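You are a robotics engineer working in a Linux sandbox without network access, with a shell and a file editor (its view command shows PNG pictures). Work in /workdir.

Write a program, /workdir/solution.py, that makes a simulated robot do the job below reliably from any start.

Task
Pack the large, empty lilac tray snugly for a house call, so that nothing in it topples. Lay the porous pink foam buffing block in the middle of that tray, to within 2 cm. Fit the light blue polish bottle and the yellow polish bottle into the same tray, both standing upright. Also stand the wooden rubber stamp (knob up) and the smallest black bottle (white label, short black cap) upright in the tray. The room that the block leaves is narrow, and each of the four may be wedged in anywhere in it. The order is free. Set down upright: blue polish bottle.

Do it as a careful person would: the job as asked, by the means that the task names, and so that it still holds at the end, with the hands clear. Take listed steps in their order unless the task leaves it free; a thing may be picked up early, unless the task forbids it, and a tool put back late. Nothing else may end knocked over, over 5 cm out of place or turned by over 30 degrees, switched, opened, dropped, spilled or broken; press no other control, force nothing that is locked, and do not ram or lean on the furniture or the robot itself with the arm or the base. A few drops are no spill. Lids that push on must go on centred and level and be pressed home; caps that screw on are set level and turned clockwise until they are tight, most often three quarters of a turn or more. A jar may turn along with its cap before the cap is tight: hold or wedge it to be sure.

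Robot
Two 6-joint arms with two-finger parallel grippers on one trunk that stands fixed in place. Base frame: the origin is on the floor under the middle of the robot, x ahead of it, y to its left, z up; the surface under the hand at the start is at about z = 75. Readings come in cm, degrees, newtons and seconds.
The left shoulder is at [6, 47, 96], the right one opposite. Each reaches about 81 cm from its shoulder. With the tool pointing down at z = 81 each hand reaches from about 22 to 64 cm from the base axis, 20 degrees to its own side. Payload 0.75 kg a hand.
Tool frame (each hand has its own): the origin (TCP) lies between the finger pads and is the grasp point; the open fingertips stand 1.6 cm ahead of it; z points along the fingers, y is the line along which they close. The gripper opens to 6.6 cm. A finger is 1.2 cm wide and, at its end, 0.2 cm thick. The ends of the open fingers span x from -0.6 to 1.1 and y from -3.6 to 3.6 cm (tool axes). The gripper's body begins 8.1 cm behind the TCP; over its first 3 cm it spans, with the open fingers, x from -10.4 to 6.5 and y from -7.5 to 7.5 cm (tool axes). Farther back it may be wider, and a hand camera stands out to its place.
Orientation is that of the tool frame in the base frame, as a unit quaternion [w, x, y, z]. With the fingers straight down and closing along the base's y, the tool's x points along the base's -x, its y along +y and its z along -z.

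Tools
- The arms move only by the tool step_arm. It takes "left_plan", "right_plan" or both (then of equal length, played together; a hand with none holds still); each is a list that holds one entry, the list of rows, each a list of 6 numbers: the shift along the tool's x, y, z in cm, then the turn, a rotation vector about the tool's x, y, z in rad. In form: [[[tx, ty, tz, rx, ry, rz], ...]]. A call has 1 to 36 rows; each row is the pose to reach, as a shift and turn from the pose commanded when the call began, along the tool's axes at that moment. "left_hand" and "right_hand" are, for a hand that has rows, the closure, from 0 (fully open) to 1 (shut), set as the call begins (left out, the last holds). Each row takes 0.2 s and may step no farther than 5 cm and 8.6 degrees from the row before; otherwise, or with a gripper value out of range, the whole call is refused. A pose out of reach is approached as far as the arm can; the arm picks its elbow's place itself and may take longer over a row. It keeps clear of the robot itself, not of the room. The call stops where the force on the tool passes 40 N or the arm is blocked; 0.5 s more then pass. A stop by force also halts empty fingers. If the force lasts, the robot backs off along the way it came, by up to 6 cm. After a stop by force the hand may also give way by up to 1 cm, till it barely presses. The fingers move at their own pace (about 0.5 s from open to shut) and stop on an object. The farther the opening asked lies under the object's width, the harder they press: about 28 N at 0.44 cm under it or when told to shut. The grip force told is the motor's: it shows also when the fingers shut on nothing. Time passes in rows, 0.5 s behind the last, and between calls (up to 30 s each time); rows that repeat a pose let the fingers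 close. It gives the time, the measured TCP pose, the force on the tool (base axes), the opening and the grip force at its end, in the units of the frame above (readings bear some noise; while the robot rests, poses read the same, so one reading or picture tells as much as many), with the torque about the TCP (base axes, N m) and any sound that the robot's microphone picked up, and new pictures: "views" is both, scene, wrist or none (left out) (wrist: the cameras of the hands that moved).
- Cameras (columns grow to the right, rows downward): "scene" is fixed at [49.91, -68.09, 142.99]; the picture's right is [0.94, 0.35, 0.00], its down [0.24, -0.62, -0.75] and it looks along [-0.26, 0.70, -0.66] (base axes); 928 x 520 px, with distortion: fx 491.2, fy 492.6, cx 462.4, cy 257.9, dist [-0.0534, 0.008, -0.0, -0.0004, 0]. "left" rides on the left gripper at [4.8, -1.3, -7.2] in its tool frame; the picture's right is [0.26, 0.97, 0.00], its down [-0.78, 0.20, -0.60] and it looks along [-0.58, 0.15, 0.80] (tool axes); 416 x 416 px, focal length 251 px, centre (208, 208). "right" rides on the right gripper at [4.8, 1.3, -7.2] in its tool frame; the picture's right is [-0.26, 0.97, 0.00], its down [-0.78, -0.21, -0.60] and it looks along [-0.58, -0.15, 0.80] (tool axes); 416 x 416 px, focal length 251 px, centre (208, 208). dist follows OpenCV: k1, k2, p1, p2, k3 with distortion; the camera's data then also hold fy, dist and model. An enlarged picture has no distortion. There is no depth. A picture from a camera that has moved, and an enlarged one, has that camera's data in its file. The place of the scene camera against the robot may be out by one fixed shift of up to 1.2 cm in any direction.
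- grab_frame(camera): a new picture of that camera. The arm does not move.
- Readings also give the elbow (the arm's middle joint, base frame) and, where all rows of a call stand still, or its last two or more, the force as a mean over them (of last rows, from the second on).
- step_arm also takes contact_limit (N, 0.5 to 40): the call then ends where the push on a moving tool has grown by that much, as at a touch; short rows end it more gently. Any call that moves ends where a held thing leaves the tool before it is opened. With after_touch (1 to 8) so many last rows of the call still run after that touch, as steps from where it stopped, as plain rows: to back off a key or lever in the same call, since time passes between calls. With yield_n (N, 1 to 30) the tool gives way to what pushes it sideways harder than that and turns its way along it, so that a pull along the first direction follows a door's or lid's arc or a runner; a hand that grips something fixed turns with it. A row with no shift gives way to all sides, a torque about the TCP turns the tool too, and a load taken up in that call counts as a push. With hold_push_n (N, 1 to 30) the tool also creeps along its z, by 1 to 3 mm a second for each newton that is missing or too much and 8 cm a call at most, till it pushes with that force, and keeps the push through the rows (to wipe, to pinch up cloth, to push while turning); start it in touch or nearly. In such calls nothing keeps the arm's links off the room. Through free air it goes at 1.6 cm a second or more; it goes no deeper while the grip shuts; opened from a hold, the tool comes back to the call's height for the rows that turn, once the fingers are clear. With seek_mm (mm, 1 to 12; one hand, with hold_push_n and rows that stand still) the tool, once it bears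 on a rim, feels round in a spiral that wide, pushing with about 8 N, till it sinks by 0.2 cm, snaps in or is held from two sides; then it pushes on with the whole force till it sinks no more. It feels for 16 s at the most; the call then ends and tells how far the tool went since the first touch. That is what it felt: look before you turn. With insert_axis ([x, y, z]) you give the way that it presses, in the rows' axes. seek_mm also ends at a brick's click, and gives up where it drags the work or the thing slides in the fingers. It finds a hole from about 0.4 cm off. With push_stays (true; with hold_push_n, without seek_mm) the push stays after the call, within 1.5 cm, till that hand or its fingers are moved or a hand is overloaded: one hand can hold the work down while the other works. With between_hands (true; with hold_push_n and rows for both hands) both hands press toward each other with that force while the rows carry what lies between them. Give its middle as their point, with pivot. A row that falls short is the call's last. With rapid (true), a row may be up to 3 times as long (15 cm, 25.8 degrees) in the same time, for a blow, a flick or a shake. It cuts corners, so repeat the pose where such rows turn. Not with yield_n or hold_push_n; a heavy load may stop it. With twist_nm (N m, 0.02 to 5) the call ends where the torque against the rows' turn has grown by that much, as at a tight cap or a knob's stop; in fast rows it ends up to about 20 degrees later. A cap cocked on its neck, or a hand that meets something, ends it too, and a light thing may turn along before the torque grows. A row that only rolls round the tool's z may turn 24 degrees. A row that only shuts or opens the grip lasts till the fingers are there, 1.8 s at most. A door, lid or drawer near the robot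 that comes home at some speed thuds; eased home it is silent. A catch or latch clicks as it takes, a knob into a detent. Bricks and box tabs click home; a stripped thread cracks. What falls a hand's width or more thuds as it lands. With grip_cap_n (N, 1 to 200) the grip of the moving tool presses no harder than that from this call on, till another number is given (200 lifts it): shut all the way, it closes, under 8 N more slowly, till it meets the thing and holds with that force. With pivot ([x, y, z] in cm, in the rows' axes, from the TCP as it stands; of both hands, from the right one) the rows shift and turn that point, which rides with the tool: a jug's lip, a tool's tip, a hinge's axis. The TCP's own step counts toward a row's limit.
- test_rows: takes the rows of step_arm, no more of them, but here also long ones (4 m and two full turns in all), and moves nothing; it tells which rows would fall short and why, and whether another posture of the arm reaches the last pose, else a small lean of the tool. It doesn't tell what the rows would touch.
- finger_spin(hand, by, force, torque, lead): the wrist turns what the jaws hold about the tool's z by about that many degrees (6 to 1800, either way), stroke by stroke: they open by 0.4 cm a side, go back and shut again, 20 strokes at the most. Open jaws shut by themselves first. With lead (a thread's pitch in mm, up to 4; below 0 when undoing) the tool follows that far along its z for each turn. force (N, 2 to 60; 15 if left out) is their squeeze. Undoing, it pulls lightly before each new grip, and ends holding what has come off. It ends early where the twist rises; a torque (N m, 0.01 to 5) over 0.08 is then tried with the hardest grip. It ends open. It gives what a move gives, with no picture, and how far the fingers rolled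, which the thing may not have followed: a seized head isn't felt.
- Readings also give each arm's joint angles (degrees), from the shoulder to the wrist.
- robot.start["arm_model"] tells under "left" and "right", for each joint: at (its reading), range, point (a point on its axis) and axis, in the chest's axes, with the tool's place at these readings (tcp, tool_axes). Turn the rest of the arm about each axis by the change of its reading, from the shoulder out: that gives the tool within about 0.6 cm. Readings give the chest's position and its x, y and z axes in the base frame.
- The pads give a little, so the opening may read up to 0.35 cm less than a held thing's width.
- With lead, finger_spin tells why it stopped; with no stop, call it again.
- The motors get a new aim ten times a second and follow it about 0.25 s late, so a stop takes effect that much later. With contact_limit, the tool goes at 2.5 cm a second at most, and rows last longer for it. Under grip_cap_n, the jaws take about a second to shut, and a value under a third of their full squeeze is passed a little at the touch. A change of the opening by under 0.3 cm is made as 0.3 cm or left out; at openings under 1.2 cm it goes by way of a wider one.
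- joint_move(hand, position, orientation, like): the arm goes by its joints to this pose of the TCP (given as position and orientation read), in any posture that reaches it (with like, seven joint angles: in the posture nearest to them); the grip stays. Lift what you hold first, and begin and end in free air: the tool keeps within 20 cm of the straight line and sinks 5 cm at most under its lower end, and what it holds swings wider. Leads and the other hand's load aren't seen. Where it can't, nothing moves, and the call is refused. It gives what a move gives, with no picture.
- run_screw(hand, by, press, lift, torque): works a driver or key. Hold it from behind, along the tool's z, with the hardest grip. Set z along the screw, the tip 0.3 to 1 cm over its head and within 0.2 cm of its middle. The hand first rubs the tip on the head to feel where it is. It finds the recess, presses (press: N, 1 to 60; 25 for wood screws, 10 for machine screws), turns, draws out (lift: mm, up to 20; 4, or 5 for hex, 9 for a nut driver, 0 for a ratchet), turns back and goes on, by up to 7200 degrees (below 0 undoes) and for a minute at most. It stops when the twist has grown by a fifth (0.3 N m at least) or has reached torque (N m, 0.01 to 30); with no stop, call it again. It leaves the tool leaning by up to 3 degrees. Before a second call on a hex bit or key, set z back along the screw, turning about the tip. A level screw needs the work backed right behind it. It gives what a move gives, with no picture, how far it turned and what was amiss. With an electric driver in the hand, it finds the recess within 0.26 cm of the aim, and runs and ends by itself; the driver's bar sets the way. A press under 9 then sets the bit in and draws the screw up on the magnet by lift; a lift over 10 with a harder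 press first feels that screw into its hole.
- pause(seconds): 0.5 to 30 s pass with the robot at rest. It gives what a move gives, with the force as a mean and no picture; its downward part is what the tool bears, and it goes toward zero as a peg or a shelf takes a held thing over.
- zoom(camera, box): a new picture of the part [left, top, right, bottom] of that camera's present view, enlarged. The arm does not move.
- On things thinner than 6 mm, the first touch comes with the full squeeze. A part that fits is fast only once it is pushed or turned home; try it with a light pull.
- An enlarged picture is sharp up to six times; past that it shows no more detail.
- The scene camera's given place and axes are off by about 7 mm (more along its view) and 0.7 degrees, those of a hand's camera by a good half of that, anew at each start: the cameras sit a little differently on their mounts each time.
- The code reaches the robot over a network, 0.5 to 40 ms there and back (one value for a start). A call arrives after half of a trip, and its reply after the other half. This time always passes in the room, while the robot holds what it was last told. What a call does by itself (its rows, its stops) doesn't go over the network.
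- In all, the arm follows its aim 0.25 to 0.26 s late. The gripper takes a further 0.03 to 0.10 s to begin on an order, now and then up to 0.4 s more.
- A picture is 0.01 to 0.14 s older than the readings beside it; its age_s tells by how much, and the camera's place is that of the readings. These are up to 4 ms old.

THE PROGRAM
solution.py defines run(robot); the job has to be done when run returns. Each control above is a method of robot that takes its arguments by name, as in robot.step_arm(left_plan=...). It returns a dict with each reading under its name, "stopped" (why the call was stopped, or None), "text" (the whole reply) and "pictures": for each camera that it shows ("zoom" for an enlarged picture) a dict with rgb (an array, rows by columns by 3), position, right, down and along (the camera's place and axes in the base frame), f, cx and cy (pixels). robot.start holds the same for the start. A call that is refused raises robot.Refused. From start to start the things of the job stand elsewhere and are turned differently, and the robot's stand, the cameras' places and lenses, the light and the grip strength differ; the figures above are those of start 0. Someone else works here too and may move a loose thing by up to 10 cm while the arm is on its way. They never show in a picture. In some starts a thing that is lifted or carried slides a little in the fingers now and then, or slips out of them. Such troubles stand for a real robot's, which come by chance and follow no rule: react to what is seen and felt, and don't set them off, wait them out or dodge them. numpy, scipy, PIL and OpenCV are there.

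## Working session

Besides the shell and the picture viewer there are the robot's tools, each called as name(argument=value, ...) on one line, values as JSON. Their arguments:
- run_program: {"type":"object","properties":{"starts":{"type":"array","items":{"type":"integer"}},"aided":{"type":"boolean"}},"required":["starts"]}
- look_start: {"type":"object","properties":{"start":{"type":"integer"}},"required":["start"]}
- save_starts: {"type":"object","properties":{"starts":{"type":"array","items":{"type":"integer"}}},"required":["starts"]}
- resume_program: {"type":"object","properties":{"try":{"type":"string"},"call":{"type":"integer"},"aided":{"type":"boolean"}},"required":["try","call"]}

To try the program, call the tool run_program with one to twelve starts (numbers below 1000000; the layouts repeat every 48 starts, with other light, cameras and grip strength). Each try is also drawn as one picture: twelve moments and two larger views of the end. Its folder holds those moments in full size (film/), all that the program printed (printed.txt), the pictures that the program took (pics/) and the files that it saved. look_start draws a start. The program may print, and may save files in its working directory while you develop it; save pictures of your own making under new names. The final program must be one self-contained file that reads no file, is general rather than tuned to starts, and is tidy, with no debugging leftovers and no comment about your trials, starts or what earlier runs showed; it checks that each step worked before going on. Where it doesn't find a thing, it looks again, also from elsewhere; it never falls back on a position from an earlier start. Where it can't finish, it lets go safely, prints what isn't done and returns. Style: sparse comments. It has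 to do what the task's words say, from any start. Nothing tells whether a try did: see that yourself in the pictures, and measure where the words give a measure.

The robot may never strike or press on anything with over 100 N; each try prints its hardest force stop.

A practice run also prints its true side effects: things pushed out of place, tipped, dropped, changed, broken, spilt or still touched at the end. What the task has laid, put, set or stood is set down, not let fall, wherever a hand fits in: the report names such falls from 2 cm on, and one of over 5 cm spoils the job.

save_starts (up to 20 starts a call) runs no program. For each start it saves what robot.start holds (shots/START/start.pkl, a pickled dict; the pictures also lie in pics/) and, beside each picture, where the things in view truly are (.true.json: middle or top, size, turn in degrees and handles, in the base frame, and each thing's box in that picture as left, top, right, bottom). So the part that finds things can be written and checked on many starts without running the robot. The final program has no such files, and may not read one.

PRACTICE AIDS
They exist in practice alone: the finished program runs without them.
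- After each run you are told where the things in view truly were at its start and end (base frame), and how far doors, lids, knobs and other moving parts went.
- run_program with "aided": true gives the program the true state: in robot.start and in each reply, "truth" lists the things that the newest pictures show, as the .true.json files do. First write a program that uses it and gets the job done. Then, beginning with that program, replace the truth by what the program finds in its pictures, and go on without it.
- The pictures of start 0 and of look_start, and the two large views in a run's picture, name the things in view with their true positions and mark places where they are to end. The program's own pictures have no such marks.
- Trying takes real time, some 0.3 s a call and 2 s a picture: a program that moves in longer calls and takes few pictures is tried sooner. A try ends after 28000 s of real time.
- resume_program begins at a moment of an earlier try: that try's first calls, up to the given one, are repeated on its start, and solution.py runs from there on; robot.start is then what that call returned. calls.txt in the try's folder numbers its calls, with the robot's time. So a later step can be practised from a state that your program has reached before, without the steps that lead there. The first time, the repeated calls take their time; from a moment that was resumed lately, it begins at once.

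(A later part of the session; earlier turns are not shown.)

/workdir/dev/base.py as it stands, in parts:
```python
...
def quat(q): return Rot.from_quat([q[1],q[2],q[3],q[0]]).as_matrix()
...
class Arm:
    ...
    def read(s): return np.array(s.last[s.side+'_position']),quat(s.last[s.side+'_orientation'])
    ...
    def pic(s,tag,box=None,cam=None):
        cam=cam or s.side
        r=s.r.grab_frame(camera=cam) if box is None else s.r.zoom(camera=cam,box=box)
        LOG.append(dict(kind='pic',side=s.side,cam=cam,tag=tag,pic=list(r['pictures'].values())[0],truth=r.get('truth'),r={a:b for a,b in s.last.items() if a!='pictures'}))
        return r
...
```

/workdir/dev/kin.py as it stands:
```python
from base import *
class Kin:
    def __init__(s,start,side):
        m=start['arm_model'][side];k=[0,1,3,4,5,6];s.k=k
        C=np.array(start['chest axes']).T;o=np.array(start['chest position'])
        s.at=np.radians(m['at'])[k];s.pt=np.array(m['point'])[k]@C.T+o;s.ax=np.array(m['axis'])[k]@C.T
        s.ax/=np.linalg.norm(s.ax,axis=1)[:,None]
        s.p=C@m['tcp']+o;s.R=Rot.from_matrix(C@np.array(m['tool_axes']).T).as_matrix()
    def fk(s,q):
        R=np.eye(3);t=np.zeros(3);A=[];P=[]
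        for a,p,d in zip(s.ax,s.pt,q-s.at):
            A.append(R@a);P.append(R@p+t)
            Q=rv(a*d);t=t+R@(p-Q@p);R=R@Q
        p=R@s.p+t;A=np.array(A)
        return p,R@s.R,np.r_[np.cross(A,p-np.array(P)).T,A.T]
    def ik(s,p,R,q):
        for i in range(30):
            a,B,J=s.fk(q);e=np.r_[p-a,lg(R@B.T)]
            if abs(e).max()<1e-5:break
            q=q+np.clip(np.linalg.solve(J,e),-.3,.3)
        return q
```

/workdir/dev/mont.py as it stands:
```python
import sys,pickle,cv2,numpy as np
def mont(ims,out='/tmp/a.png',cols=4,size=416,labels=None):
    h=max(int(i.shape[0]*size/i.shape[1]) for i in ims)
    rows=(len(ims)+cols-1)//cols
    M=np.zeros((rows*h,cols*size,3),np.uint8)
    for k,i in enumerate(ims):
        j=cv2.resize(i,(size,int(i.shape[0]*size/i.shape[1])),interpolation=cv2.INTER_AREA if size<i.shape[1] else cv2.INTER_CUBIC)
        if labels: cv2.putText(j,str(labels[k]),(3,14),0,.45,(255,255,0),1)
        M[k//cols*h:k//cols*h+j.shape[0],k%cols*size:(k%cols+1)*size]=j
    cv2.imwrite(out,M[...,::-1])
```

View /tmp/a.png

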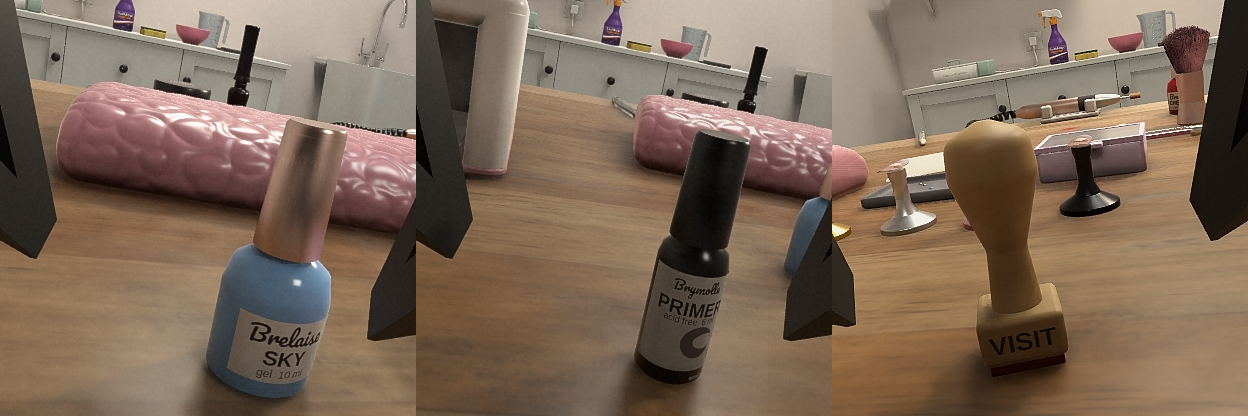

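```bash
cd /workdir; cat > dev/pack.py <<'E'
import numpy as np,sys
from scipy.optimize import minimize
def corners(c,a,h): 
    R=np.array([[np.cos(a),-np.sin(a)],[np.sin(a),np.cos(a)]]);return c+(np.array([[1,1],[1,-1],[-1,-1],[-1,1]])*h)@R.T
def dbox(p,c,a,h):
    R=np.array([[np.cos(a),-np.sin(a)],[np.sin(a),np.cos(a)]]);q=abs((p-c)@R)-h
    return np.linalg.norm(np.maximum(q,0),axis=-1)+np.minimum(q.max(-1),0)
H=np.array([5.2,4.2]);B=np.array([4.5,1.25]);S=np.array([1.2,1.2])
def cons(x,off,wb):
    c=x[-1];b=x[:2];a=x[2];s=x[3:5];sa=x[5];P=x[6:12].reshape(3,2);r=[1.5,1.5,1.0]
    cb=corners(b,a,B);cs=corners(s,sa,S)
    o=[(H-abs(cb)).ravel()-c*wb,(H-abs(cs)).ravel()-c,dbox(cs,b,a,B)-c,dbox(cb,s,sa,S)-c,[off-np.linalg.norm(b)]]
    for i in range(3):
        o+=[H-abs(P[i])-r[i]-c,[dbox(P[i],b,a,B)-r[i]-c,dbox(P[i],s,sa,S)-r[i]-c]]
        for j in range(i):o.append([np.linalg.norm(P[i]-P[j])-r[i]-r[j]-c])
    return np.concatenate(o)
rng=np.random.default_rng(0)
np.set_printoptions(precision=2,suppress=True,linewidth=200)
for off,wb in [(1.5,1),(1.5,.3)]:
  res=[]
  for t in range(150):
    x=np.r_[rng.uniform(-1,1,2),rng.uniform(0,.8),rng.uniform(-1,1,2)*3.5,rng.uniform(0,1.5),rng.uniform(-3.5,3.5,6),-1]
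    r=minimize(lambda x:-x[-1],x,constraints=dict(type='ineq',fun=cons,args=(off,wb)),method='SLSQP',options=dict(maxiter=80))
    if cons(r.x,off,wb).min()>-1e-3:res.append(r.x)
  res.sort(key=lambda x:-x[-1]);last=9
  n=0
  for x in res:
    if last-x[-1]>.004 and n<7:
        y=x.copy();y[[2,5]]=np.degrees(y[[2,5]]);print(off,wb,y);last=x[-1];n+=1
E
python3 dev/pack.py
```

```text
1.5 1 [ 0.21 -0.83 -8.66 -3.03  2.64 -0.    3.34  1.84  0.03  2.34 -3.84 -2.84  0.36]
1.5 1 [-0.19  1.49 14.92  3.66 -2.66 90.    0.62 -1.5  -2.61 -2.36  3.86 -0.12  0.34]
1.5 1 [  0.35   0.57 -29.58  -3.68  -2.62  90.    -0.66  -2.38   3.38   2.38  -3.7   -0.08   0.32]
1.5 1 [ -0.22  -0.33 -20.55   0.48   2.35  69.45  -3.4   -2.4    3.4    1.58  -0.64  -2.9    0.3 ]
1.5 1 [ 0.26  0.53 20.62  0.41 -2.71 -0.    3.41 -2.41 -3.41  2.41 -0.66  2.91  0.29]
1.5 1 [-0.38  0.64 29.05  0.78 -2.11 23.8   3.42 -0.72 -3.42  2.42 -1.58 -2.92  0.28]
1.5 1 [ -0.56  -0.    41.78   1.02  -2.24 -48.22   3.43  -0.48  -3.43   1.49  -1.07   2.93   0.27]
1.5 0.3 [ 0.91 -0.15 41.92 -3.13  0.01 41.92  3.15 -2.33 -1.    2.33 -3.83  2.83  0.37]
1.5 0.3 [-0.45 -0.9   9.45  3.09  2.64 -0.    0.03  2.34 -3.34  2.29  3.84 -2.84  0.36]
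1.5 0.3 [-0.31  0.73  8.24 -3.03 -2.49 98.24  0.03 -2.35  3.35 -1.87 -3.85  2.85  0.35]
1.5 0.3 [ -0.39  -1.45 -14.94   3.65   2.65   0.    -2.63   2.35   0.61   1.49   3.85   0.11   0.35]
1.5 0.3 [-0.81  0.3  38.8   3.66 -0.32 -0.   -3.35  2.31  0.82 -2.36  3.62 -2.86  0.34]
1.5 0.3 [ 0.71 -0.47 35.49 -3.66  2.65 90.    3.36 -2.36 -0.63  2.36 -3.42 -0.16  0.34]
1.5 0.3 [  0.4   -1.45  15.53  -3.4    0.38 105.53   2.65   2.37  -0.56   1.48  -3.87   2.87   0.33]
```

```bash
cd /workdir; python3 - <<'E'
import sys;sys.path.insert(0,'dev')
from mont import *
from kin import *
for s in range(0,32,5):
    d=pickle.load(open(f'shots/{s}/start.pkl','rb'))
    o=[]
    for h in('left','right'):
        p=d['pictures'][h];R=quat(d[h+'_orientation']);o+=[list(p.keys())[4:],p['f'],p['cx'],(R.T@(p['position']-d[h+'_position'])).round(2),(R.T@p['along']).round(3)]
    print(s,*o)
D=pickle.load(open('runs/005_start4/log.pkl','rb'));L=D['log']
P=[l for l in L if l['kind']=='pic'][:4]
print([l['r']['left_width'] for l in P])
g=lambda a:(255*(a/255.)**.55).astype(np.uint8)
mont([g(l['pic']['rgb']) for l in P],cols=2,size=624)
E
```

```text
0 ['f', 'cx', 'cy', 'age_s', 'rgb'] 251.2 208.0 [ 4.89 -1.31 -7.36] [-0.577  0.155  0.802] ['f', 'cx', 'cy', 'age_s', 'rgb'] 251.2 208.0 [ 4.95  1.31 -7.16] [-0.578 -0.151  0.802]
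5 ['f', 'cx', 'cy', 'age_s', 'rgb'] 251.2 208.0 [ 4.83 -1.27 -7.37] [-0.578  0.153  0.802] ['f', 'cx', 'cy', 'age_s', 'rgb'] 251.2 208.0 [ 4.76  1.21 -7.18] [-0.577 -0.152  0.802]
10 ['f', 'cx', 'cy', 'age_s', 'rgb'] 251.2 208.0 [ 4.82 -1.27 -7.32] [-0.577  0.154  0.802] ['f', 'cx', 'cy', 'age_s', 'rgb'] 251.2 208.0 [ 4.81  1.18 -7.17] [-0.576 -0.151  0.803]
15 ['f', 'cx', 'cy', 'age_s', 'rgb'] 251.2 208.0 [ 4.82 -1.27 -7.34] [-0.576  0.155  0.802] ['f', 'cx', 'cy', 'age_s', 'rgb'] 251.2 208.0 [ 4.92  1.32 -7.17] [-0.577 -0.152  0.802]
20 ['f', 'cx', 'cy', 'age_s', 'rgb'] 251.2 208.0 [ 4.86 -1.27 -7.34] [-0.578  0.153  0.801] ['f', 'cx', 'cy', 'age_s', 'rgb'] 251.2 208.0 [ 4.91  1.29 -7.17] [-0.576 -0.153  0.803]
25 ['f', 'cx', 'cy', 'age_s', 'rgb'] 251.2 208.0 [ 4.82 -1.3  -7.32] [-0.577  0.154  0.802] ['f', 'cx', 'cy', 'age_s', 'rgb'] 251.2 208.0 [ 4.77  1.17 -7.07] [-0.576 -0.151  0.803]
30 ['f', 'cx', 'cy', 'age_s', 'rgb'] 251.2 208.0 [ 4.85 -1.26 -7.33] [-0.58   0.152  0.801] ['f', 'cx', 'cy', 'age_s', 'rgb'] 251.2 208.0 [ 4.9   1.28 -7.16] [-0.579 -0.153  0.801]
[6.61, 4.0, 2.59, 0.0]
```

View /tmp/a.png

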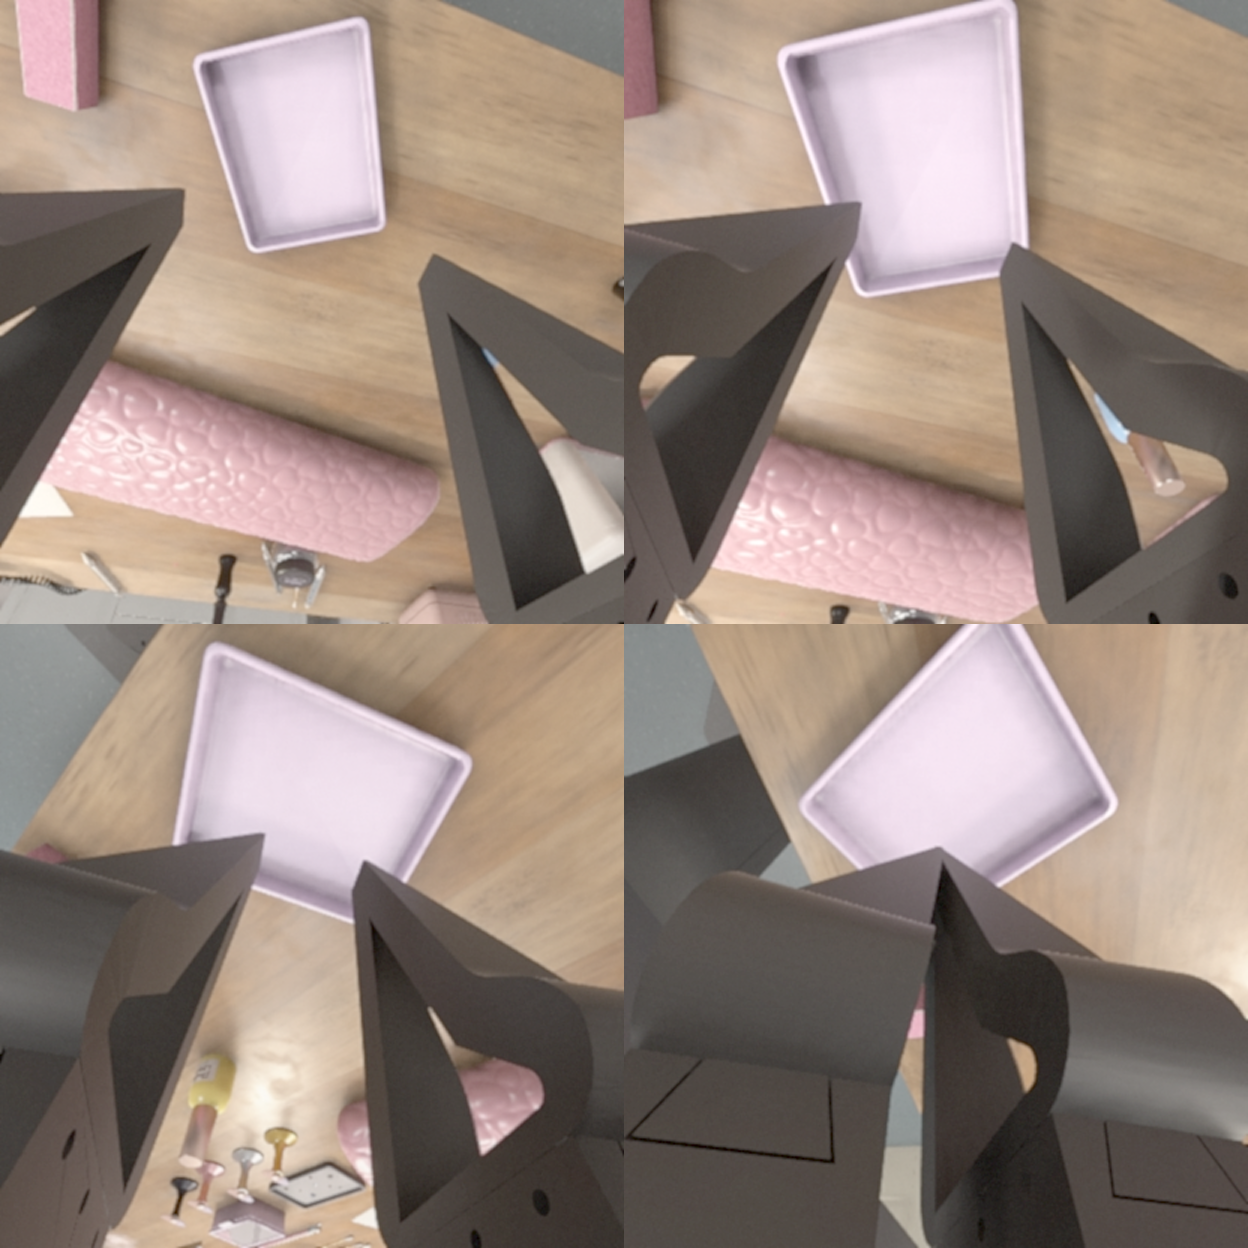

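```bash
cd /workdir; cat > dev/vis.py <<'E'
import cv2
import numpy as np
from scipy.spatial.transform import Rotation as Rot
def turn(v): return cv2.Rodrigues(np.asarray(v, float))[0]
def turn_of(R): return Rot.from_matrix(R).as_rotvec()
def frame(p=(0, 0, 0), R=np.eye(3)):
    T = np.eye(4); T[:3, :3], T[:3, 3] = R, p
    return T
def apply(T, P): return np.asarray(P) @ T[:3, :3].T + T[:3, 3]
inv = np.linalg.inv
def nudge(d): return frame(d[:3], turn(d[3:]))
def twist(T): return np.r_[T[:3, 3], turn_of(T[:3, :3])]
def lathe(profile, n=40):
    a = np.arange(n) * 2 * np.pi / n
    return np.concatenate([np.c_[r * np.cos(a), r * np.sin(a), np.full(n, z)] for r, z in profile])
def slab(hx, hy, corner, levels):
    a = np.linspace(0, np.pi / 2, 5)
    return np.array([[sx * (hx - corner + (corner - inset) * np.cos(t)), sy * (hy - corner + (corner - inset) * np.sin(t)), z]
                     for inset, z in levels for sx in (1, -1) for sy in (1, -1) for t in a])
class View:
    def __init__(s, pic, pose=None):
        rgb = pic['rgb']; s.f, s.c = pic['f'], np.array([pic['cx'], pic['cy']]) - .5
        s.rgb = rgb; s.size = np.array(rgb.shape[1::-1])
        s.pose = frame(pic['position'], Rot.from_matrix(np.array([pic['right'], pic['down'], pic['along']]).T).as_matrix()) if pose is None else pose
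        s.lab = cv2.cvtColor(cv2.GaussianBlur(rgb.astype(np.float32) / 255, (0, 0), .7), cv2.COLOR_RGB2Lab)
    def px(s, P):
        Q = (P - s.pose[:3, 3]) @ s.pose[:3, :3]
        return Q[..., :2] / np.maximum(Q[..., 2:], .3) * s.f + s.c
    def sample(s, img, uv):
        uv = uv.astype(np.float32)
        return cv2.remap(img, uv[..., 0], uv[..., 1], cv2.INTER_LINEAR, borderMode=cv2.BORDER_REPLICATE)
    def mask(s, parts, T, grow=0, onto=None):
        m = np.zeros(s.size[::-1], np.uint8) if onto is None else onto
        for part in parts:
            h = cv2.convexHull(np.clip(s.px(apply(T, part)), -2e4, 2e4).round().astype(np.int32))
            cv2.fillConvexPoly(m, h, 1)
            if grow: cv2.polylines(m, [h], True, 1, 2 * grow + 1)
        return m
def outline(view, parts, T, hidden=None, gap=3., margin=2):
    """points: index pairs and fractions"""
    out = []; off = 0
    cover = np.zeros(view.size[::-1], np.uint8) if hidden is None else hidden.copy()
    offs = np.cumsum([0] + [len(p) for p in parts])
    V = np.concatenate(parts)
    for k in range(len(parts))[::-1]:
        uv = view.px(apply(T, parts[k]))
        i = cv2.convexHull(uv.astype(np.float32), returnPoints=False)[:, 0]; j = np.roll(i, -1)
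        e = uv[j] - uv[i]; L = np.linalg.norm(e, axis=1) + 1e-9; cum = np.r_[0, np.cumsum(L)]
        t = np.arange(gap / 2, min(cum[-1], 6000), gap); m = np.searchsorted(cum, t) - 1; a = (t - cum[m]) / L[m]
        p = uv[i[m]] + a[:, None] * e[m]; n = e[m][:, ::-1] / L[m, None] * [1, -1]
        z = (apply(T, parts[k]) - view.pose[:3, 3]) @ view.pose[:3, 2]
        z = np.maximum(z, .3); a = a * z[i[m]] / (a * z[i[m]] + (1 - a) * z[j[m]])
        ok = ((p > 3) & (p < view.size - 4)).all(1)
        q = p[ok].round().astype(int); ok[ok] = cover[q[:, 1], q[:, 0]] == 0
        out.append(np.c_[i[m] + offs[k], j[m] + offs[k], a, n, np.full(len(a), k)][ok])
        view.mask([parts[k]], T, margin, cover)
    o = np.concatenate(out); i, j = o[:, 0].astype(int), o[:, 1].astype(int)
    return V[i] + o[:, 2:3] * (V[j] - V[i]), o[:, 3:5], (i, j, o[:, 2:3], o[:, 5].astype(int))
def edges(view, uv, n, reach, lum=1.):
    t = np.arange(-reach - 1.5, reach + 1.6, .5)
    line = uv[:, None] + t[None, :, None] * n[:, None]; side = n[:, None, ::-1] * [1, -1]
    prof = sum(view.sample(view.lab, line + k * side) for k in (-1, 0, 1)) / 3 * [lum, 1, 1]
    g = np.linalg.norm(prof[:, 4:] - prof[:, :-4], axis=2); t = t[2:-2]
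    peak = (g[:, 1:-1] >= g[:, :-2]) & (g[:, 1:-1] > g[:, 2:])
    score = peak * np.sqrt(g[:, 1:-1]) * np.exp(-.5 * (t[1:-1] / reach) ** 2)
    k = score.argmax(1) + 1; r = np.arange(len(k)); a, b, c = g[r, k - 1], g[r, k], g[r, k + 1]
    return t[k] + .25 * (a - c) / np.minimum(a - 2 * b + c, -1e-6) * peak.any(1), b * peak.any(1)
def refine(view, parts, T0, sigma, hidden=None, T=None, lum=1., reaches=(8, 6, 4, 3, 2, 2)):
    T = T0 if T is None else T; sigma = np.asarray(sigma, float)
    for reach in reaches:
        X, n, _ = outline(view, parts, T, hidden)
        if len(X) < 8: return T, 0, None
        uv = view.px(apply(T, X)); d, g = edges(view, uv, n, reach, lum)
        J = np.stack([((view.px(apply(T @ nudge(e * 1e-3), X)) - uv) * n).sum(1) * 1e3 for e in np.eye(6)], 1)
        off = twist(inv(T0) @ T); x = np.zeros(6)
        for _ in range(4):
            w = g / (g + 4) / (1 + ((d - J @ x) / (.25 * reach)) ** 2) ** 2 * .5
            H = J.T @ (J * w[:, None]) + np.diag(sigma ** -2)
            x = np.linalg.solve(H, J.T @ (w * d) - off / sigma ** 2)
        T = T @ nudge(x)
    return T, np.mean((abs(d - J @ x) < 1) & (g > 2)), inv(H)
def shift_search(view, parts, T, rad, hidden=None, lum=1.):
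    X, n, _ = outline(view, parts, T, hidden); uv = view.px(apply(T, X))
    lab = cv2.GaussianBlur(view.lab, (0, 0), 1.2) * np.float32([lum, 1, 1])
    gx, gy = cv2.Sobel(lab, -1, 1, 0) / 8, cv2.Sobel(lab, -1, 0, 1) / 8
    g = np.arange(-rad, rad + 1, 1.5); S = np.stack(np.meshgrid(g, g), -1).reshape(-1, 1, 2)
    a = np.linalg.norm(view.sample(gx, uv + S) * n[:, :1] + view.sample(gy, uv + S) * n[:, 1:], axis=2)
    sc = (a / (a + 1.5)).mean(1); s = S[sc.argmax(), 0]
    c = apply(T, X.mean(0)); z = (c - view.pose[:3, 3]) @ view.pose[:3, 2]
    return frame(view.pose[:3, :2] @ s * z / view.f) @ T, sc.max()
def draw(view, items, k=2, hidden=None):
    im = cv2.resize(view.rgb, None, fx=k, fy=k, interpolation=cv2.INTER_CUBIC)
    for parts, T in items:
        X, n, _ = outline(view, parts, T, hidden)
        for p in view.px(apply(T, X)): cv2.circle(im, tuple(((p + .5) * k - .5).round().astype(int).tolist()), 1 if k>1.5 else 0, (0, 255, 0), -1)
    return im
E
cat > dev/shapefit.py <<'E'
from vis import *
from scipy.optimize import least_squares
def shapefit(make,th0,sth,obs,lum=1.,its=(5,4,3,2,2,2),fixed=None):
    """obs: list of dict(view,T,sigma,hidden,arg); returns theta"""
    th=np.array(th0,float);th0=th.copy();sth=np.array(sth,float)
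    for o in obs:o['T0']=o.get('T0',o['T'].copy())
    for reach in its:
        nt=len(th);N=nt+6*len(obs);rows=[];ds=[];gs=[]
        for k,o in enumerate(obs):
            v=o['view'];T=o['T'];parts=make(th,*o.get('arg',()))
            X,n,(i,j,a,_)=outline(v,parts,T,o.get('hidden'))
            uv=v.px(apply(T,X));d,g=edges(v,uv,n,reach,lum)
            J=np.zeros((len(X),N))
            for m in range(nt):
                t=th.copy();t[m]+=1e-3;V=np.concatenate(make(t,*o.get('arg',())))
                J[:,m]=((v.px(apply(T,V[i]+a*(V[j]-V[i])))-uv)*n).sum(1)*1e3
            for m,e in enumerate(np.eye(6)):J[:,nt+6*k+m]=((v.px(apply(T@nudge(e*1e-3),X))-uv)*n).sum(1)*1e3
            rows.append(J);ds.append(d);gs.append(g);o['res']=np.median(abs(d))
        J=np.concatenate(rows);d=np.concatenate(ds);g=np.concatenate(gs)
        sg=np.concatenate([sth]+[o['sigma'] for o in obs]);off=np.concatenate([th-th0]+[twist(inv(o['T0'])@o['T']) for o in obs]);x=np.zeros(N)
        for _ in range(4):
            w=g/(g+4)/(1+((d-J@x)/(.3*reach))**2)**2*.5
            H=J.T@(J*w[:,None])+np.diag(sg**-2.);x=np.linalg.solve(H,J.T@(w*d)-off/sg**2)
        th=th+x[:nt]
        for k,o in enumerate(obs):o['T']=o['T']@nudge(x[nt+6*k:nt+6*k+6])
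    print('med res',np.median(abs(d)),'sd',np.sqrt(np.diag(inv(H))[:nt]).round(3))
    return th
E
cat > dev/fing.py <<'E'
import sys;sys.path.insert(0,'dev')
from shapefit import *
from mont import *
from base import quat
np.set_printoptions(precision=2,suppress=True,linewidth=200)
def tool(r,h):return frame(r[h+'_position'],Rot.from_matrix(quat(r[h+'_orientation'])).as_matrix())
def make(t,w):
    o=[]
    for s in(1,-1):
        P=np.array([[t[0],0,t[6]],[-t[1],0,t[6]],[t[0],t[7],t[6]],[-t[1],t[7],t[6]],[t[2],0,-3.5],[-t[3],0,-3.5],[t[4],t[5],-3.5],[-t[4],t[5],-3.5]])
        P[:,1]=(P[:,1]+w/2)*s;o.append(P)
    return o
if __name__=='__main__':
  obs=[]
  for st in(1,4,5):
    for l in pickle.load(open(f'runs/005_start{st}/log.pkl','rb'))['log']:
        if l['kind']=='pic' and l['tag'].startswith('tray') and l['tag'].split('_')[1] in('0','-60','60') and l['tag']!='tray86_0_0_0':
            v=View(l['pic']);h=l['side'];v.pose=inv(tool(l['r'],h))@v.pose
            obs.append(dict(view=v,T=np.eye(4),arg=(l['r'][h+'_width'],)))
  mont([draw(o['view'],[(make([.6,.6,1.2,1.2,1.5,2.2,1.6,.2],*o['arg']),o['T'])],1) for o in obs[:6]],cols=3)
E
python3 dev/fing.py
```

```text
(no output)
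```

View /tmp/a.png

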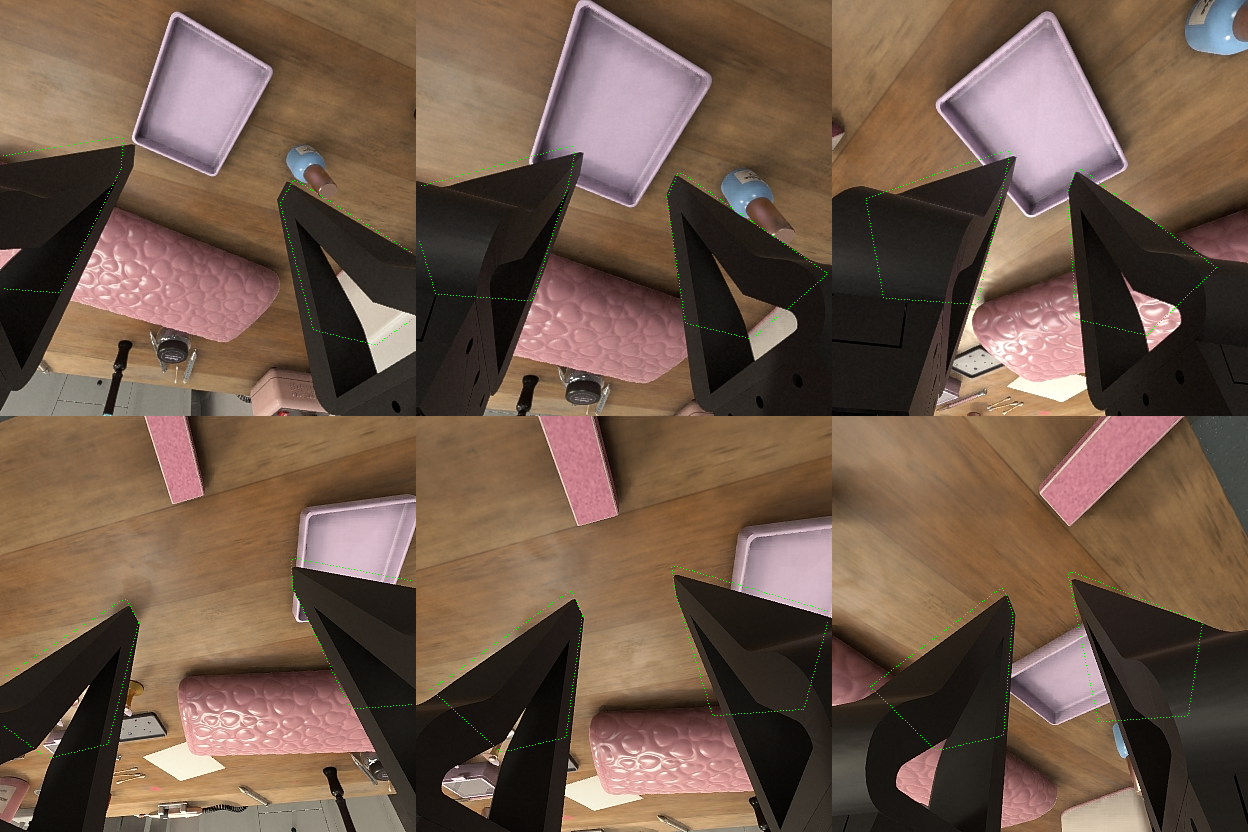

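```bash
cd /workdir; python3 - <<'E'
s=open('dev/shapefit.py').read()
s=s.replace("uv=v.px(apply(T,X));d,g","if fixed: ok=fixed(X);X,n,i,j,a=X[ok],n[ok],i[ok],j[ok],a[ok]\n            k=o.get('share',k)\n            uv=v.px(apply(T,X));d,g")
s=s.replace("for k,o in enumerate(obs):o['T']=o['T']@nudge(x[nt+6*k:nt+6*k+6])","for k,o in enumerate(obs):k=o.get('share',k);o['T']=o['T']@nudge(x[nt+6*k:nt+6*k+6])")
open('dev/shapefit.py','w').write(s)
E
cat > dev/fing2.py <<'E'
from fing import *
def make(t,w):
    o=[]
    for s in(1,-1):
        P=np.array([[t[0],t[8],1.6],[-t[1],t[8],1.6],[t[0],t[7],1.6],[-t[1],t[7],1.6],[t[2],t[6],-3.5],[-t[3],t[6],-3.5],[t[4],t[5],-3.5],[-t[4],t[5],-3.5]])
        P[:,1]=(P[:,1]+w/2)*s;o.append(P)
    return o
obs=[];sh={}
SG=[.25,.25,.25,.007,.007,.007]
for st in(1,4,5):
    for l in pickle.load(open(f'runs/005_start{st}/log.pkl','rb'))['log']:
        if l['kind']=='pic' and l['tag'].startswith('tray') and l['r'][l['side']+'_width']>1:
            v=View(l['pic']);h=l['side'];v.pose=inv(tool(l['r'],h))@v.pose
            obs.append(dict(view=v,T=np.eye(4),arg=(l['r'][h+'_width'],),sigma=SG,share=sh.setdefault((st,h),len(obs))))
for st in range(6,32):
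    d=pickle.load(open(f'shots/{st}/start.pkl','rb'))
    for h in('left','right'):
        v=View(d['pictures'][h]);v.pose=inv(tool(d,h))@v.pose
        obs.append(dict(view=v,T=np.eye(4),arg=(d[h+'_width'],),sigma=SG))
th0=[.6,.6,1.2,1.2,1.5,2.2,0,.2,0]
for o in obs:
    o['T0']=np.eye(4);o['T']=shift_search(o['view'],make(th0,*o['arg']),o['T'],16)[0]
for o in obs:
    if 'share' in o:o['T']=obs[o['share']]['T']
th=shapefit(make,th0,[.05,.05,.5,.5,.5,.5,.3,.1,.1],obs,its=(10,8,6,5,4,3,2,2,2),fixed=lambda X:X[:,2]>-2)
print(th)
t=np.array([twist(o['T']) for k,o in enumerate(obs) if o.get('share',k)==k]);t[:,3:]*=57.3
print(t[:6],t.mean(0),t.std(0),np.array([o['res'] for o in obs]))
mont([draw(o['view'],[(make(th,*o['arg']),o['T'])],1)[100:330] for o in obs[:3]+obs[6:9]],cols=3)
E
python3 dev/fing2.py
```

```text
med res 0.17165257081907354 sd [0.03 0.03 0.06 0.04 0.03 0.05 0.01 0.02 0.01]
[0.63 0.36 2.06 2.13 1.66 2.39 0.49 0.18 0.01]
[[-0.63  0.3   0.94  0.32 -0.08  0.03]
 [-0.38  0.01  0.02  0.19 -0.01 -0.03]
 [ 0.41 -0.18  0.23 -0.37 -0.01  0.24]
 [ 0.38  0.09 -0.22  0.18 -0.06  0.17]
 [ 0.43 -0.17 -0.58  0.2  -0.35 -0.26]
 [ 0.04 -0.33 -0.17  0.25 -0.21 -0.02]] [0.12 0.   0.08 0.   0.01 0.06] [0.3  0.24 0.34 0.18 0.13 0.29] [0.36 0.11 0.17 0.4  0.45 0.22 0.2  0.27 1.46 0.27 1.31 0.11 0.18 0.36 0.36 0.94 1.17 0.26 0.49 1.48 1.07 1.29 1.18 0.29 0.73 0.26 0.81 0.66 1.1  1.27 1.21 0.14 0.91 2.   1.35 0.18 0.1  0.09 0.12
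 0.08 0.88 0.08 0.07 0.08 0.05 0.11 0.1  0.08 0.07 0.08 0.34 0.46 0.11 0.07 0.05 0.07 0.08 0.08 0.09 0.11 0.09 0.21 0.08 0.28 0.08 0.19 0.1  0.08 0.33 0.09 0.07 0.43 0.09 0.06 0.67 0.11 0.06 0.07
 0.11 0.37 0.09 0.08 0.1  0.1  0.07 0.09 0.08 0.12]
```

View /tmp/a.png

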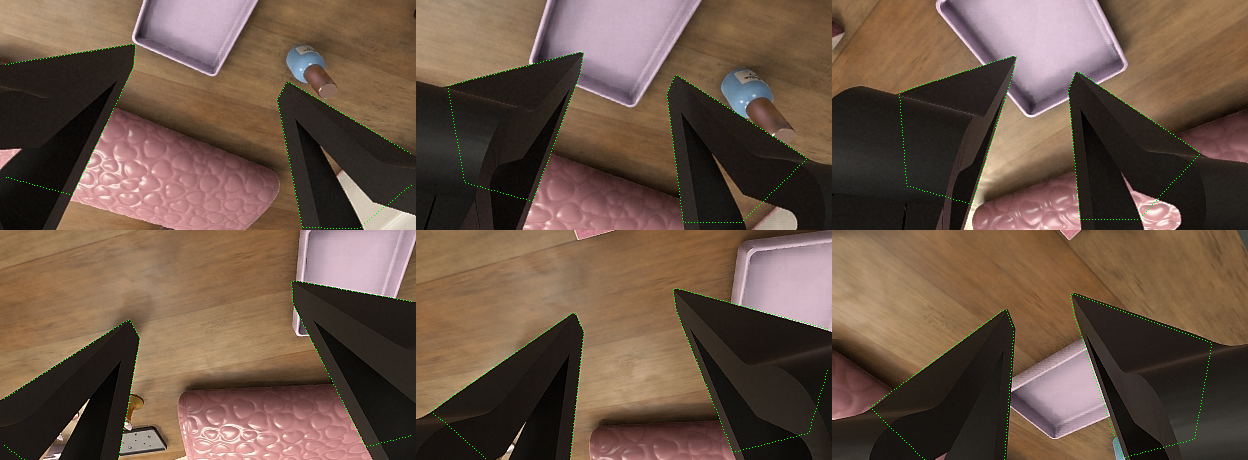

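```bash
cd /workdir; cat > /tmp/t.py <<'E'
import sys;sys.path.insert(0,'dev')
from fing import *
for st in(1,4):
    d=pickle.load(open(f'runs/005_start{st}/log.pkl','rb'))
    for h in('left','right'):
        p=inv(tool(d['start'],h))@View(d['start']['pictures'][h]).pose;print('start',p[:3,3],turn_of(p[:3,:3])*57.3)
    for l in d['log']:
        if l['kind']=='pic' and l['tag'].startswith('tray'):
            v=View(l['pic']);h=l['side'];p=inv(tool(l['r'],h))@v.pose
            g=cv2.GaussianBlur(v.rgb.max(2),(0,0),1)<62
            n,lab=cv2.connectedComponents(g.astype(np.uint8))
            ys,xs=np.nonzero((lab==lab[230,5])&(np.arange(416)[:,None]<215));k=(xs-ys).argmax()
            print(l['tag'],l['r'][h+'_width'],p[:3,3],turn_of(p[:3,:3])*57.3,xs[k],ys[k])
E
python3 /tmp/t.py
```

```text
start [ 4.6  -1.25 -7.02] [-31.23 -24.03  72.39]
start [ 4.86  1.27 -7.19] [-25.76 -33.35 100.7 ]
tray92_0_0_0 6.59 [ 4.64 -1.24 -7.01] [-31.28 -24.17  72.33] 133 146
tray86_0_0_0.4 4.0 [ 4.64 -1.25 -7.03] [-31.3  -24.02  72.34] 317 211
tray86_-60_0_0.6 2.6 [ 4.62 -1.26 -7.04] [-31.31 -23.93  72.31] 181 158
tray86_-120_0_1 0.0 [ 4.6  -1.2  -7.05] [-31.18 -23.84  72.35] 0 144
tray86_50_0_0 6.59 [ 4.64 -1.22 -7.02] [-31.13 -24.06  72.36] 133 147
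tray88_-50_20_0 6.59 [ 4.6  -1.25 -7.02] [-31.33 -23.95  72.38] 132 146
tray86_0_0_0 6.59 [ 4.63 -1.21 -7.04] [-31.15 -24.05  72.32] 132 145
tray92_0_0_0 6.59 [ 4.89  1.27 -7.2 ] [-25.82 -33.44 100.71] 415 0
tray86_0_0_0.4 4.0 [ 4.87  1.28 -7.22] [-25.78 -33.43 100.78] 415 0
tray86_60_0_0.6 2.6 [ 4.88  1.34 -7.18] [-25.65 -33.5  100.7 ] 415 0
tray86_120_0_1 0.0 [ 4.83  1.34 -7.18] [-25.6  -33.43 100.8 ] 415 0
tray86_-50_0_0 6.59 [ 4.86  1.22 -7.17] [-25.93 -33.27 100.69] 415 0
tray88_50_20_0 6.59 [ 4.9   1.34 -7.2 ] [-25.77 -33.46 100.67] 415 0
tray86_0_0_0 6.59 [ 4.89  1.26 -7.17] [-25.81 -33.49 100.61] 415 0
start [ 4.82 -1.31 -7.38] [-31.16 -23.85  72.42]
start [ 4.83  1.37 -7.18] [-25.64 -33.34 100.7 ]
tray92_0_0_0 6.61 [ 4.85 -1.28 -7.34] [-31.2 -24.   72.4] 120 127
tray86_0_0_0.4 4.0 [ 4.87 -1.28 -7.34] [-31.15 -24.01  72.33] 350 214
tray86_-60_0_0.6 2.59 [ 4.86 -1.29 -7.36] [-31.17 -23.94  72.43] 168 144
tray86_-120_0_1 0.0 [ 4.84 -1.29 -7.37] [-31.12 -24.05  72.35] 302 213
tray86_50_0_0 6.61 [ 4.81 -1.25 -7.35] [-31.15 -23.93  72.29] 120 128
tray88_-50_20_0 6.61 [ 4.8  -1.25 -7.35] [-31.11 -23.98  72.41] 120 127
tray86_0_0_0 6.61 [ 4.82 -1.28 -7.33] [-31.06 -23.86  72.42] 120 127
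tray92_0_0_0 6.61 [ 4.81  1.39 -7.13] [-25.62 -33.41 100.74] 415 0
tray86_0_0_0.4 4.0 [ 4.81  1.37 -7.18] [-25.68 -33.3  100.78] 415 0
tray86_60_0_0.6 2.59 [ 4.74  1.32 -7.14] [-25.71 -33.34 100.78] 415 0
tray86_120_0_1 0.0 [ 4.78  1.23 -7.17] [-25.71 -33.38 100.71] 415 0
tray86_-50_0_0 6.61 [ 4.89  1.35 -7.17] [-25.65 -33.47 100.75] 415 0
tray88_50_20_0 6.61 [ 4.76  1.33 -7.13] [-25.68 -33.24 100.83] 342 0
tray86_0_0_0 6.61 [ 4.81  1.37 -7.14] [-25.72 -33.4  100.79] 415 0
```

```bash
cd /workdir; python3 - <<'E'
s=open('dev/fing2.py').read()
s=s.replace("v.pose=inv(tool(l['r'],h))@v.pose\n","v.pose=inv(tool(l['r'],h))@v.pose\n            if (st,h) in sh: v.pose=obs[sh[st,h]]['view'].pose\n")
s=s.replace("its=(10,8,6,5,4,3,2,2,2)","its=(10,10,8,8,6,5,4,3,2,2,2)")
s+='''
for o in obs[:36]:
    T,q,c=refine(o['view'],make(th,*o['arg']),o['T'],[.3,.3,.001,1e-4,1e-4,1e-4],reaches=(3,2,2)); print(round(o['arg'][0],1),twist(inv(o['T'])@T)[:2],end='; ')
'''
open('dev/fing2.py','w').write(s)
E
python3 dev/fing2.py
```

```text
med res 0.09476897346935587 sd [0.02 0.03 0.5  0.03 0.03 0.04 0.01 0.01 0.01]
[0.63 0.36 1.2  2.14 1.66 2.42 0.49 0.19 0.01]
[[-0.65  0.29  0.96  0.52 -0.16  0.16]
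 [-0.38  0.01  0.01  0.11  0.1   0.  ]
 [ 0.4  -0.18  0.23 -0.36 -0.04  0.24]
 [ 0.54  0.01 -0.68  0.38  0.22 -0.19]
 [ 0.51 -0.13 -0.88 -0.19 -0.21 -0.03]
 [-0.02 -0.32 -0.16  0.21 -0.54 -0.13]] [ 0.12 -0.01  0.07  0.    0.01  0.06] [0.32 0.26 0.36 0.19 0.15 0.3 ] [0.06 0.16 0.1  0.08 0.07 0.07 0.06 0.12 0.18 0.05 0.07 0.06 0.08 0.12 0.22 0.08 0.1  0.06 0.06 0.06 0.09 0.07 0.08 0.06 0.11 0.16 0.26 0.1  0.17 0.1  0.25 0.09 0.13 0.08 0.1  0.07 0.09 0.08 0.12
 0.08 0.77 0.08 0.07 0.08 0.06 0.11 0.1  0.08 0.06 0.08 0.25 0.27 0.11 0.06 0.05 0.07 0.08 0.08 0.1  0.11 0.09 0.2  0.09 0.12 0.08 0.17 0.08 0.08 0.49 0.09 0.07 0.24 0.09 0.06 0.38 0.1  0.07 0.07
 0.11 0.19 0.1  0.07 0.11 0.09 0.08 0.09 0.08 0.11]
6.6 [ 0. -0.]; 4.0 [-0.  0.]; 2.6 [-0.  0.]; 6.6 [0. 0.]; 6.6 [0. 0.]; 6.6 [-0.  0.]; 6.6 [ 0. -0.]; 4.0 [-0.  0.]; 2.6 [-0.  0.]; 6.6 [0. 0.]; 6.6 [ 0. -0.]; 6.6 [ 0. -0.]; 6.6 [-0. -0.]; 4.0 [ 0. -0.]; 2.6 [ 0.   -0.01]; 6.6 [0. 0.]; 6.6 [0. 0.]; 6.6 [-0. -0.]; 6.6 [-0. -0.]; 4.0 [-0.  0.]; 2.6 [0. 0.]; 6.6 [0. 0.]; 6.6 [-0. -0.]; 6.6 [-0. -0.]; 6.6 [-0. -0.]; 4.0 [ 0. -0.]; 2.6 [ 0.01 -0.  ]; 6.6 [-0. -0.]; 6.6 [0. 0.]; 6.6 [-0. -0.]; 6.6 [-0.01 -0.01]; 4.0 [-0. -0.]; 2.6 [0. 0.]; 6.6 [0. 0.]; 6.6 [ 0. -0.]; 6.6 [ 0. -0.]; 
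```

```bash
cd /workdir; cat > dev/models.py <<'E'
from vis import *
def fingers(w):
    o=[]
    for s in(1,-1):
        P=np.array([[.75,.01,1.6],[-.24,.01,1.6],[.75,.19,1.6],[-.24,.19,1.6],[1.4,.49,-3.5],[-2.02,.49,-3.5],[1.78,2.42,-3.5],[-1.5,2.42,-3.5]])
        P[:,1]=(P[:,1]+w/2)*s;o.append(P)
    return o
def finger_cover(w):
    o=[]
    for s in(1,-1):
        for P in ([[.75,0,1.6],[-.25,0,1.6],[.75,.2,1.6],[1.4,.4,-6.5],[-3.1,.7,-6.5],[2.4,3.8,-6.5]],
                  [[2.4,.3,-3.5],[2.4,9,-3.5],[-2,.5,-3.5],[-2,9,-3.5],[2.4,.3,-6],[2.4,9,-6]]):
            P=np.array(P,float);P[:,1]=(P[:,1]+w/2)*s;o.append(P)
    return o
E
cat > dev/trayfit.py <<'E'
from fing import *
from models import *
def mk(t): return [slab(t[0],t[1],t[2],[(t[3],0),(0,t[4]),(0,1.8-t[5]),(t[5]*.3,1.8-t[5]*.3),(t[5],1.8)])]
def mount(d,h):
    v=View(d['pictures'][h]);v.pose=inv(tool(d,h))@v.pose
    F=fingers(d[h+'_width']);hid=v.mask([slab(3,9,.1,[(0,-2.5),(0,-3.6)])],np.eye(4))
    T=shift_search(v,F,np.eye(4),30,hid)[0]
    T,q,c=refine(v,F,np.eye(4),[.35,.35,.35,.007,.007,.007],hid,T=T,reaches=(12,10,8,6,4,3,2,2))
    return inv(T)@v.pose,twist(T),q
if __name__=='__main__':
  obs=[];th0=[5.5,4.5,.6,.1,.3,.1]
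  for st in(1,4,5):
    d=pickle.load(open(f'runs/005_start{st}/log.pkl','rb'));M={}
    for h in('left','right'):M[h],a,q=mount(d['start'],h);print(a,q)
    t=[t for t in d['start']['truth'] if t['name']=='swab tray'][0]
    T0=frame([*t['top'][:2],75],turn([0,0,np.radians(t['yaw'])]))
    for l in d['log']:
        if l['kind']=='pic' and l['tag'].startswith('tray'):
            h=l['side'];TT=tool(l['r'],h);v=View(l['pic'],TT@M[h])
            hid=v.mask(finger_cover(l['r'][h+'_width']),TT,3)
            if len(outline(v,mk(th0),T0,hid)[0])<100:continue
            T=shift_search(v,mk(th0),T0,30,hid,.2)[0]
            T,q,c=refine(v,mk(th0),T0,[1,1,1,.06,.06,.06],hid,T=T,lum=.2)
            obs.append(dict(view=v,T=T,T0=T0,sigma=[1,1,1,.06,.06,.06],hidden=hid,tag=(st,h,l['tag']),tool=TT))
  th=shapefit(mk,th0,[.01,.05,.3,.2,.2,.1],obs,lum=.3);print(th)
  for o in obs:
    true=o['T0']@inv(o['T'])@o['tool']
    print(*o['tag'],true[:3,3]-o['tool'][:3,3],turn_of(true[:3,:3]@o['tool'][:3,:3].T)*57.3,round(o['res'],2))
  mont([draw(o['view'],[(mk(th),o['T'])],1,o['hidden'])[:260]//(1+o['hidden'][:260,:,None]) for o in obs[1:4]+obs[-3:]],cols=3)
E
python3 dev/trayfit.py
```

```text
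Traceback (most recent call last):
  File "/workdir/dev/trayfit.py", line 14, in <module>
    for h in('left','right'):M[h],a,q=mount(d['start'],h);print(a,q)
                                      ~~~~~^^^^^^^^^^^^^^
  File "/workdir/dev/trayfit.py", line 7, in mount
    T=shift_search(v,F,np.eye(4),30,hid)[0]
      ~~~~~~~~~~~~^^^^^^^^^^^^^^^^^^^^^^
  File "/workdir/dev/vis.py", line 87, in shift_search
    a = np.linalg.norm(view.sample(gx, uv + S) * n[:, :1] + view.sample(gy, uv + S) * n[:, 1:], axis=2)
                       ~~~~~~~~~~~^^^^^^^^^^^^
  File "/workdir/dev/vis.py", line 31, in sample
    return cv2.remap(img, uv[..., 0], uv[..., 1], cv2.INTER_LINEAR, borderMode=cv2.BORDER_REPLICATE)
           ~~~~~~~~~^^^^^^^^^^^^^^^^^^^^^^^^^^^^^^^^^^^^^^^^^^^^^^^^^^^^^^^^^^^^^^^^^^^^^^^^^^^^^^^^
cv2.error: OpenCV(4.12.0) /io/opencv/modules/imgproc/src/imgwarp.cpp:1703: error: (-215:Assertion failed) !_map1.empty() in function 'remap'
```

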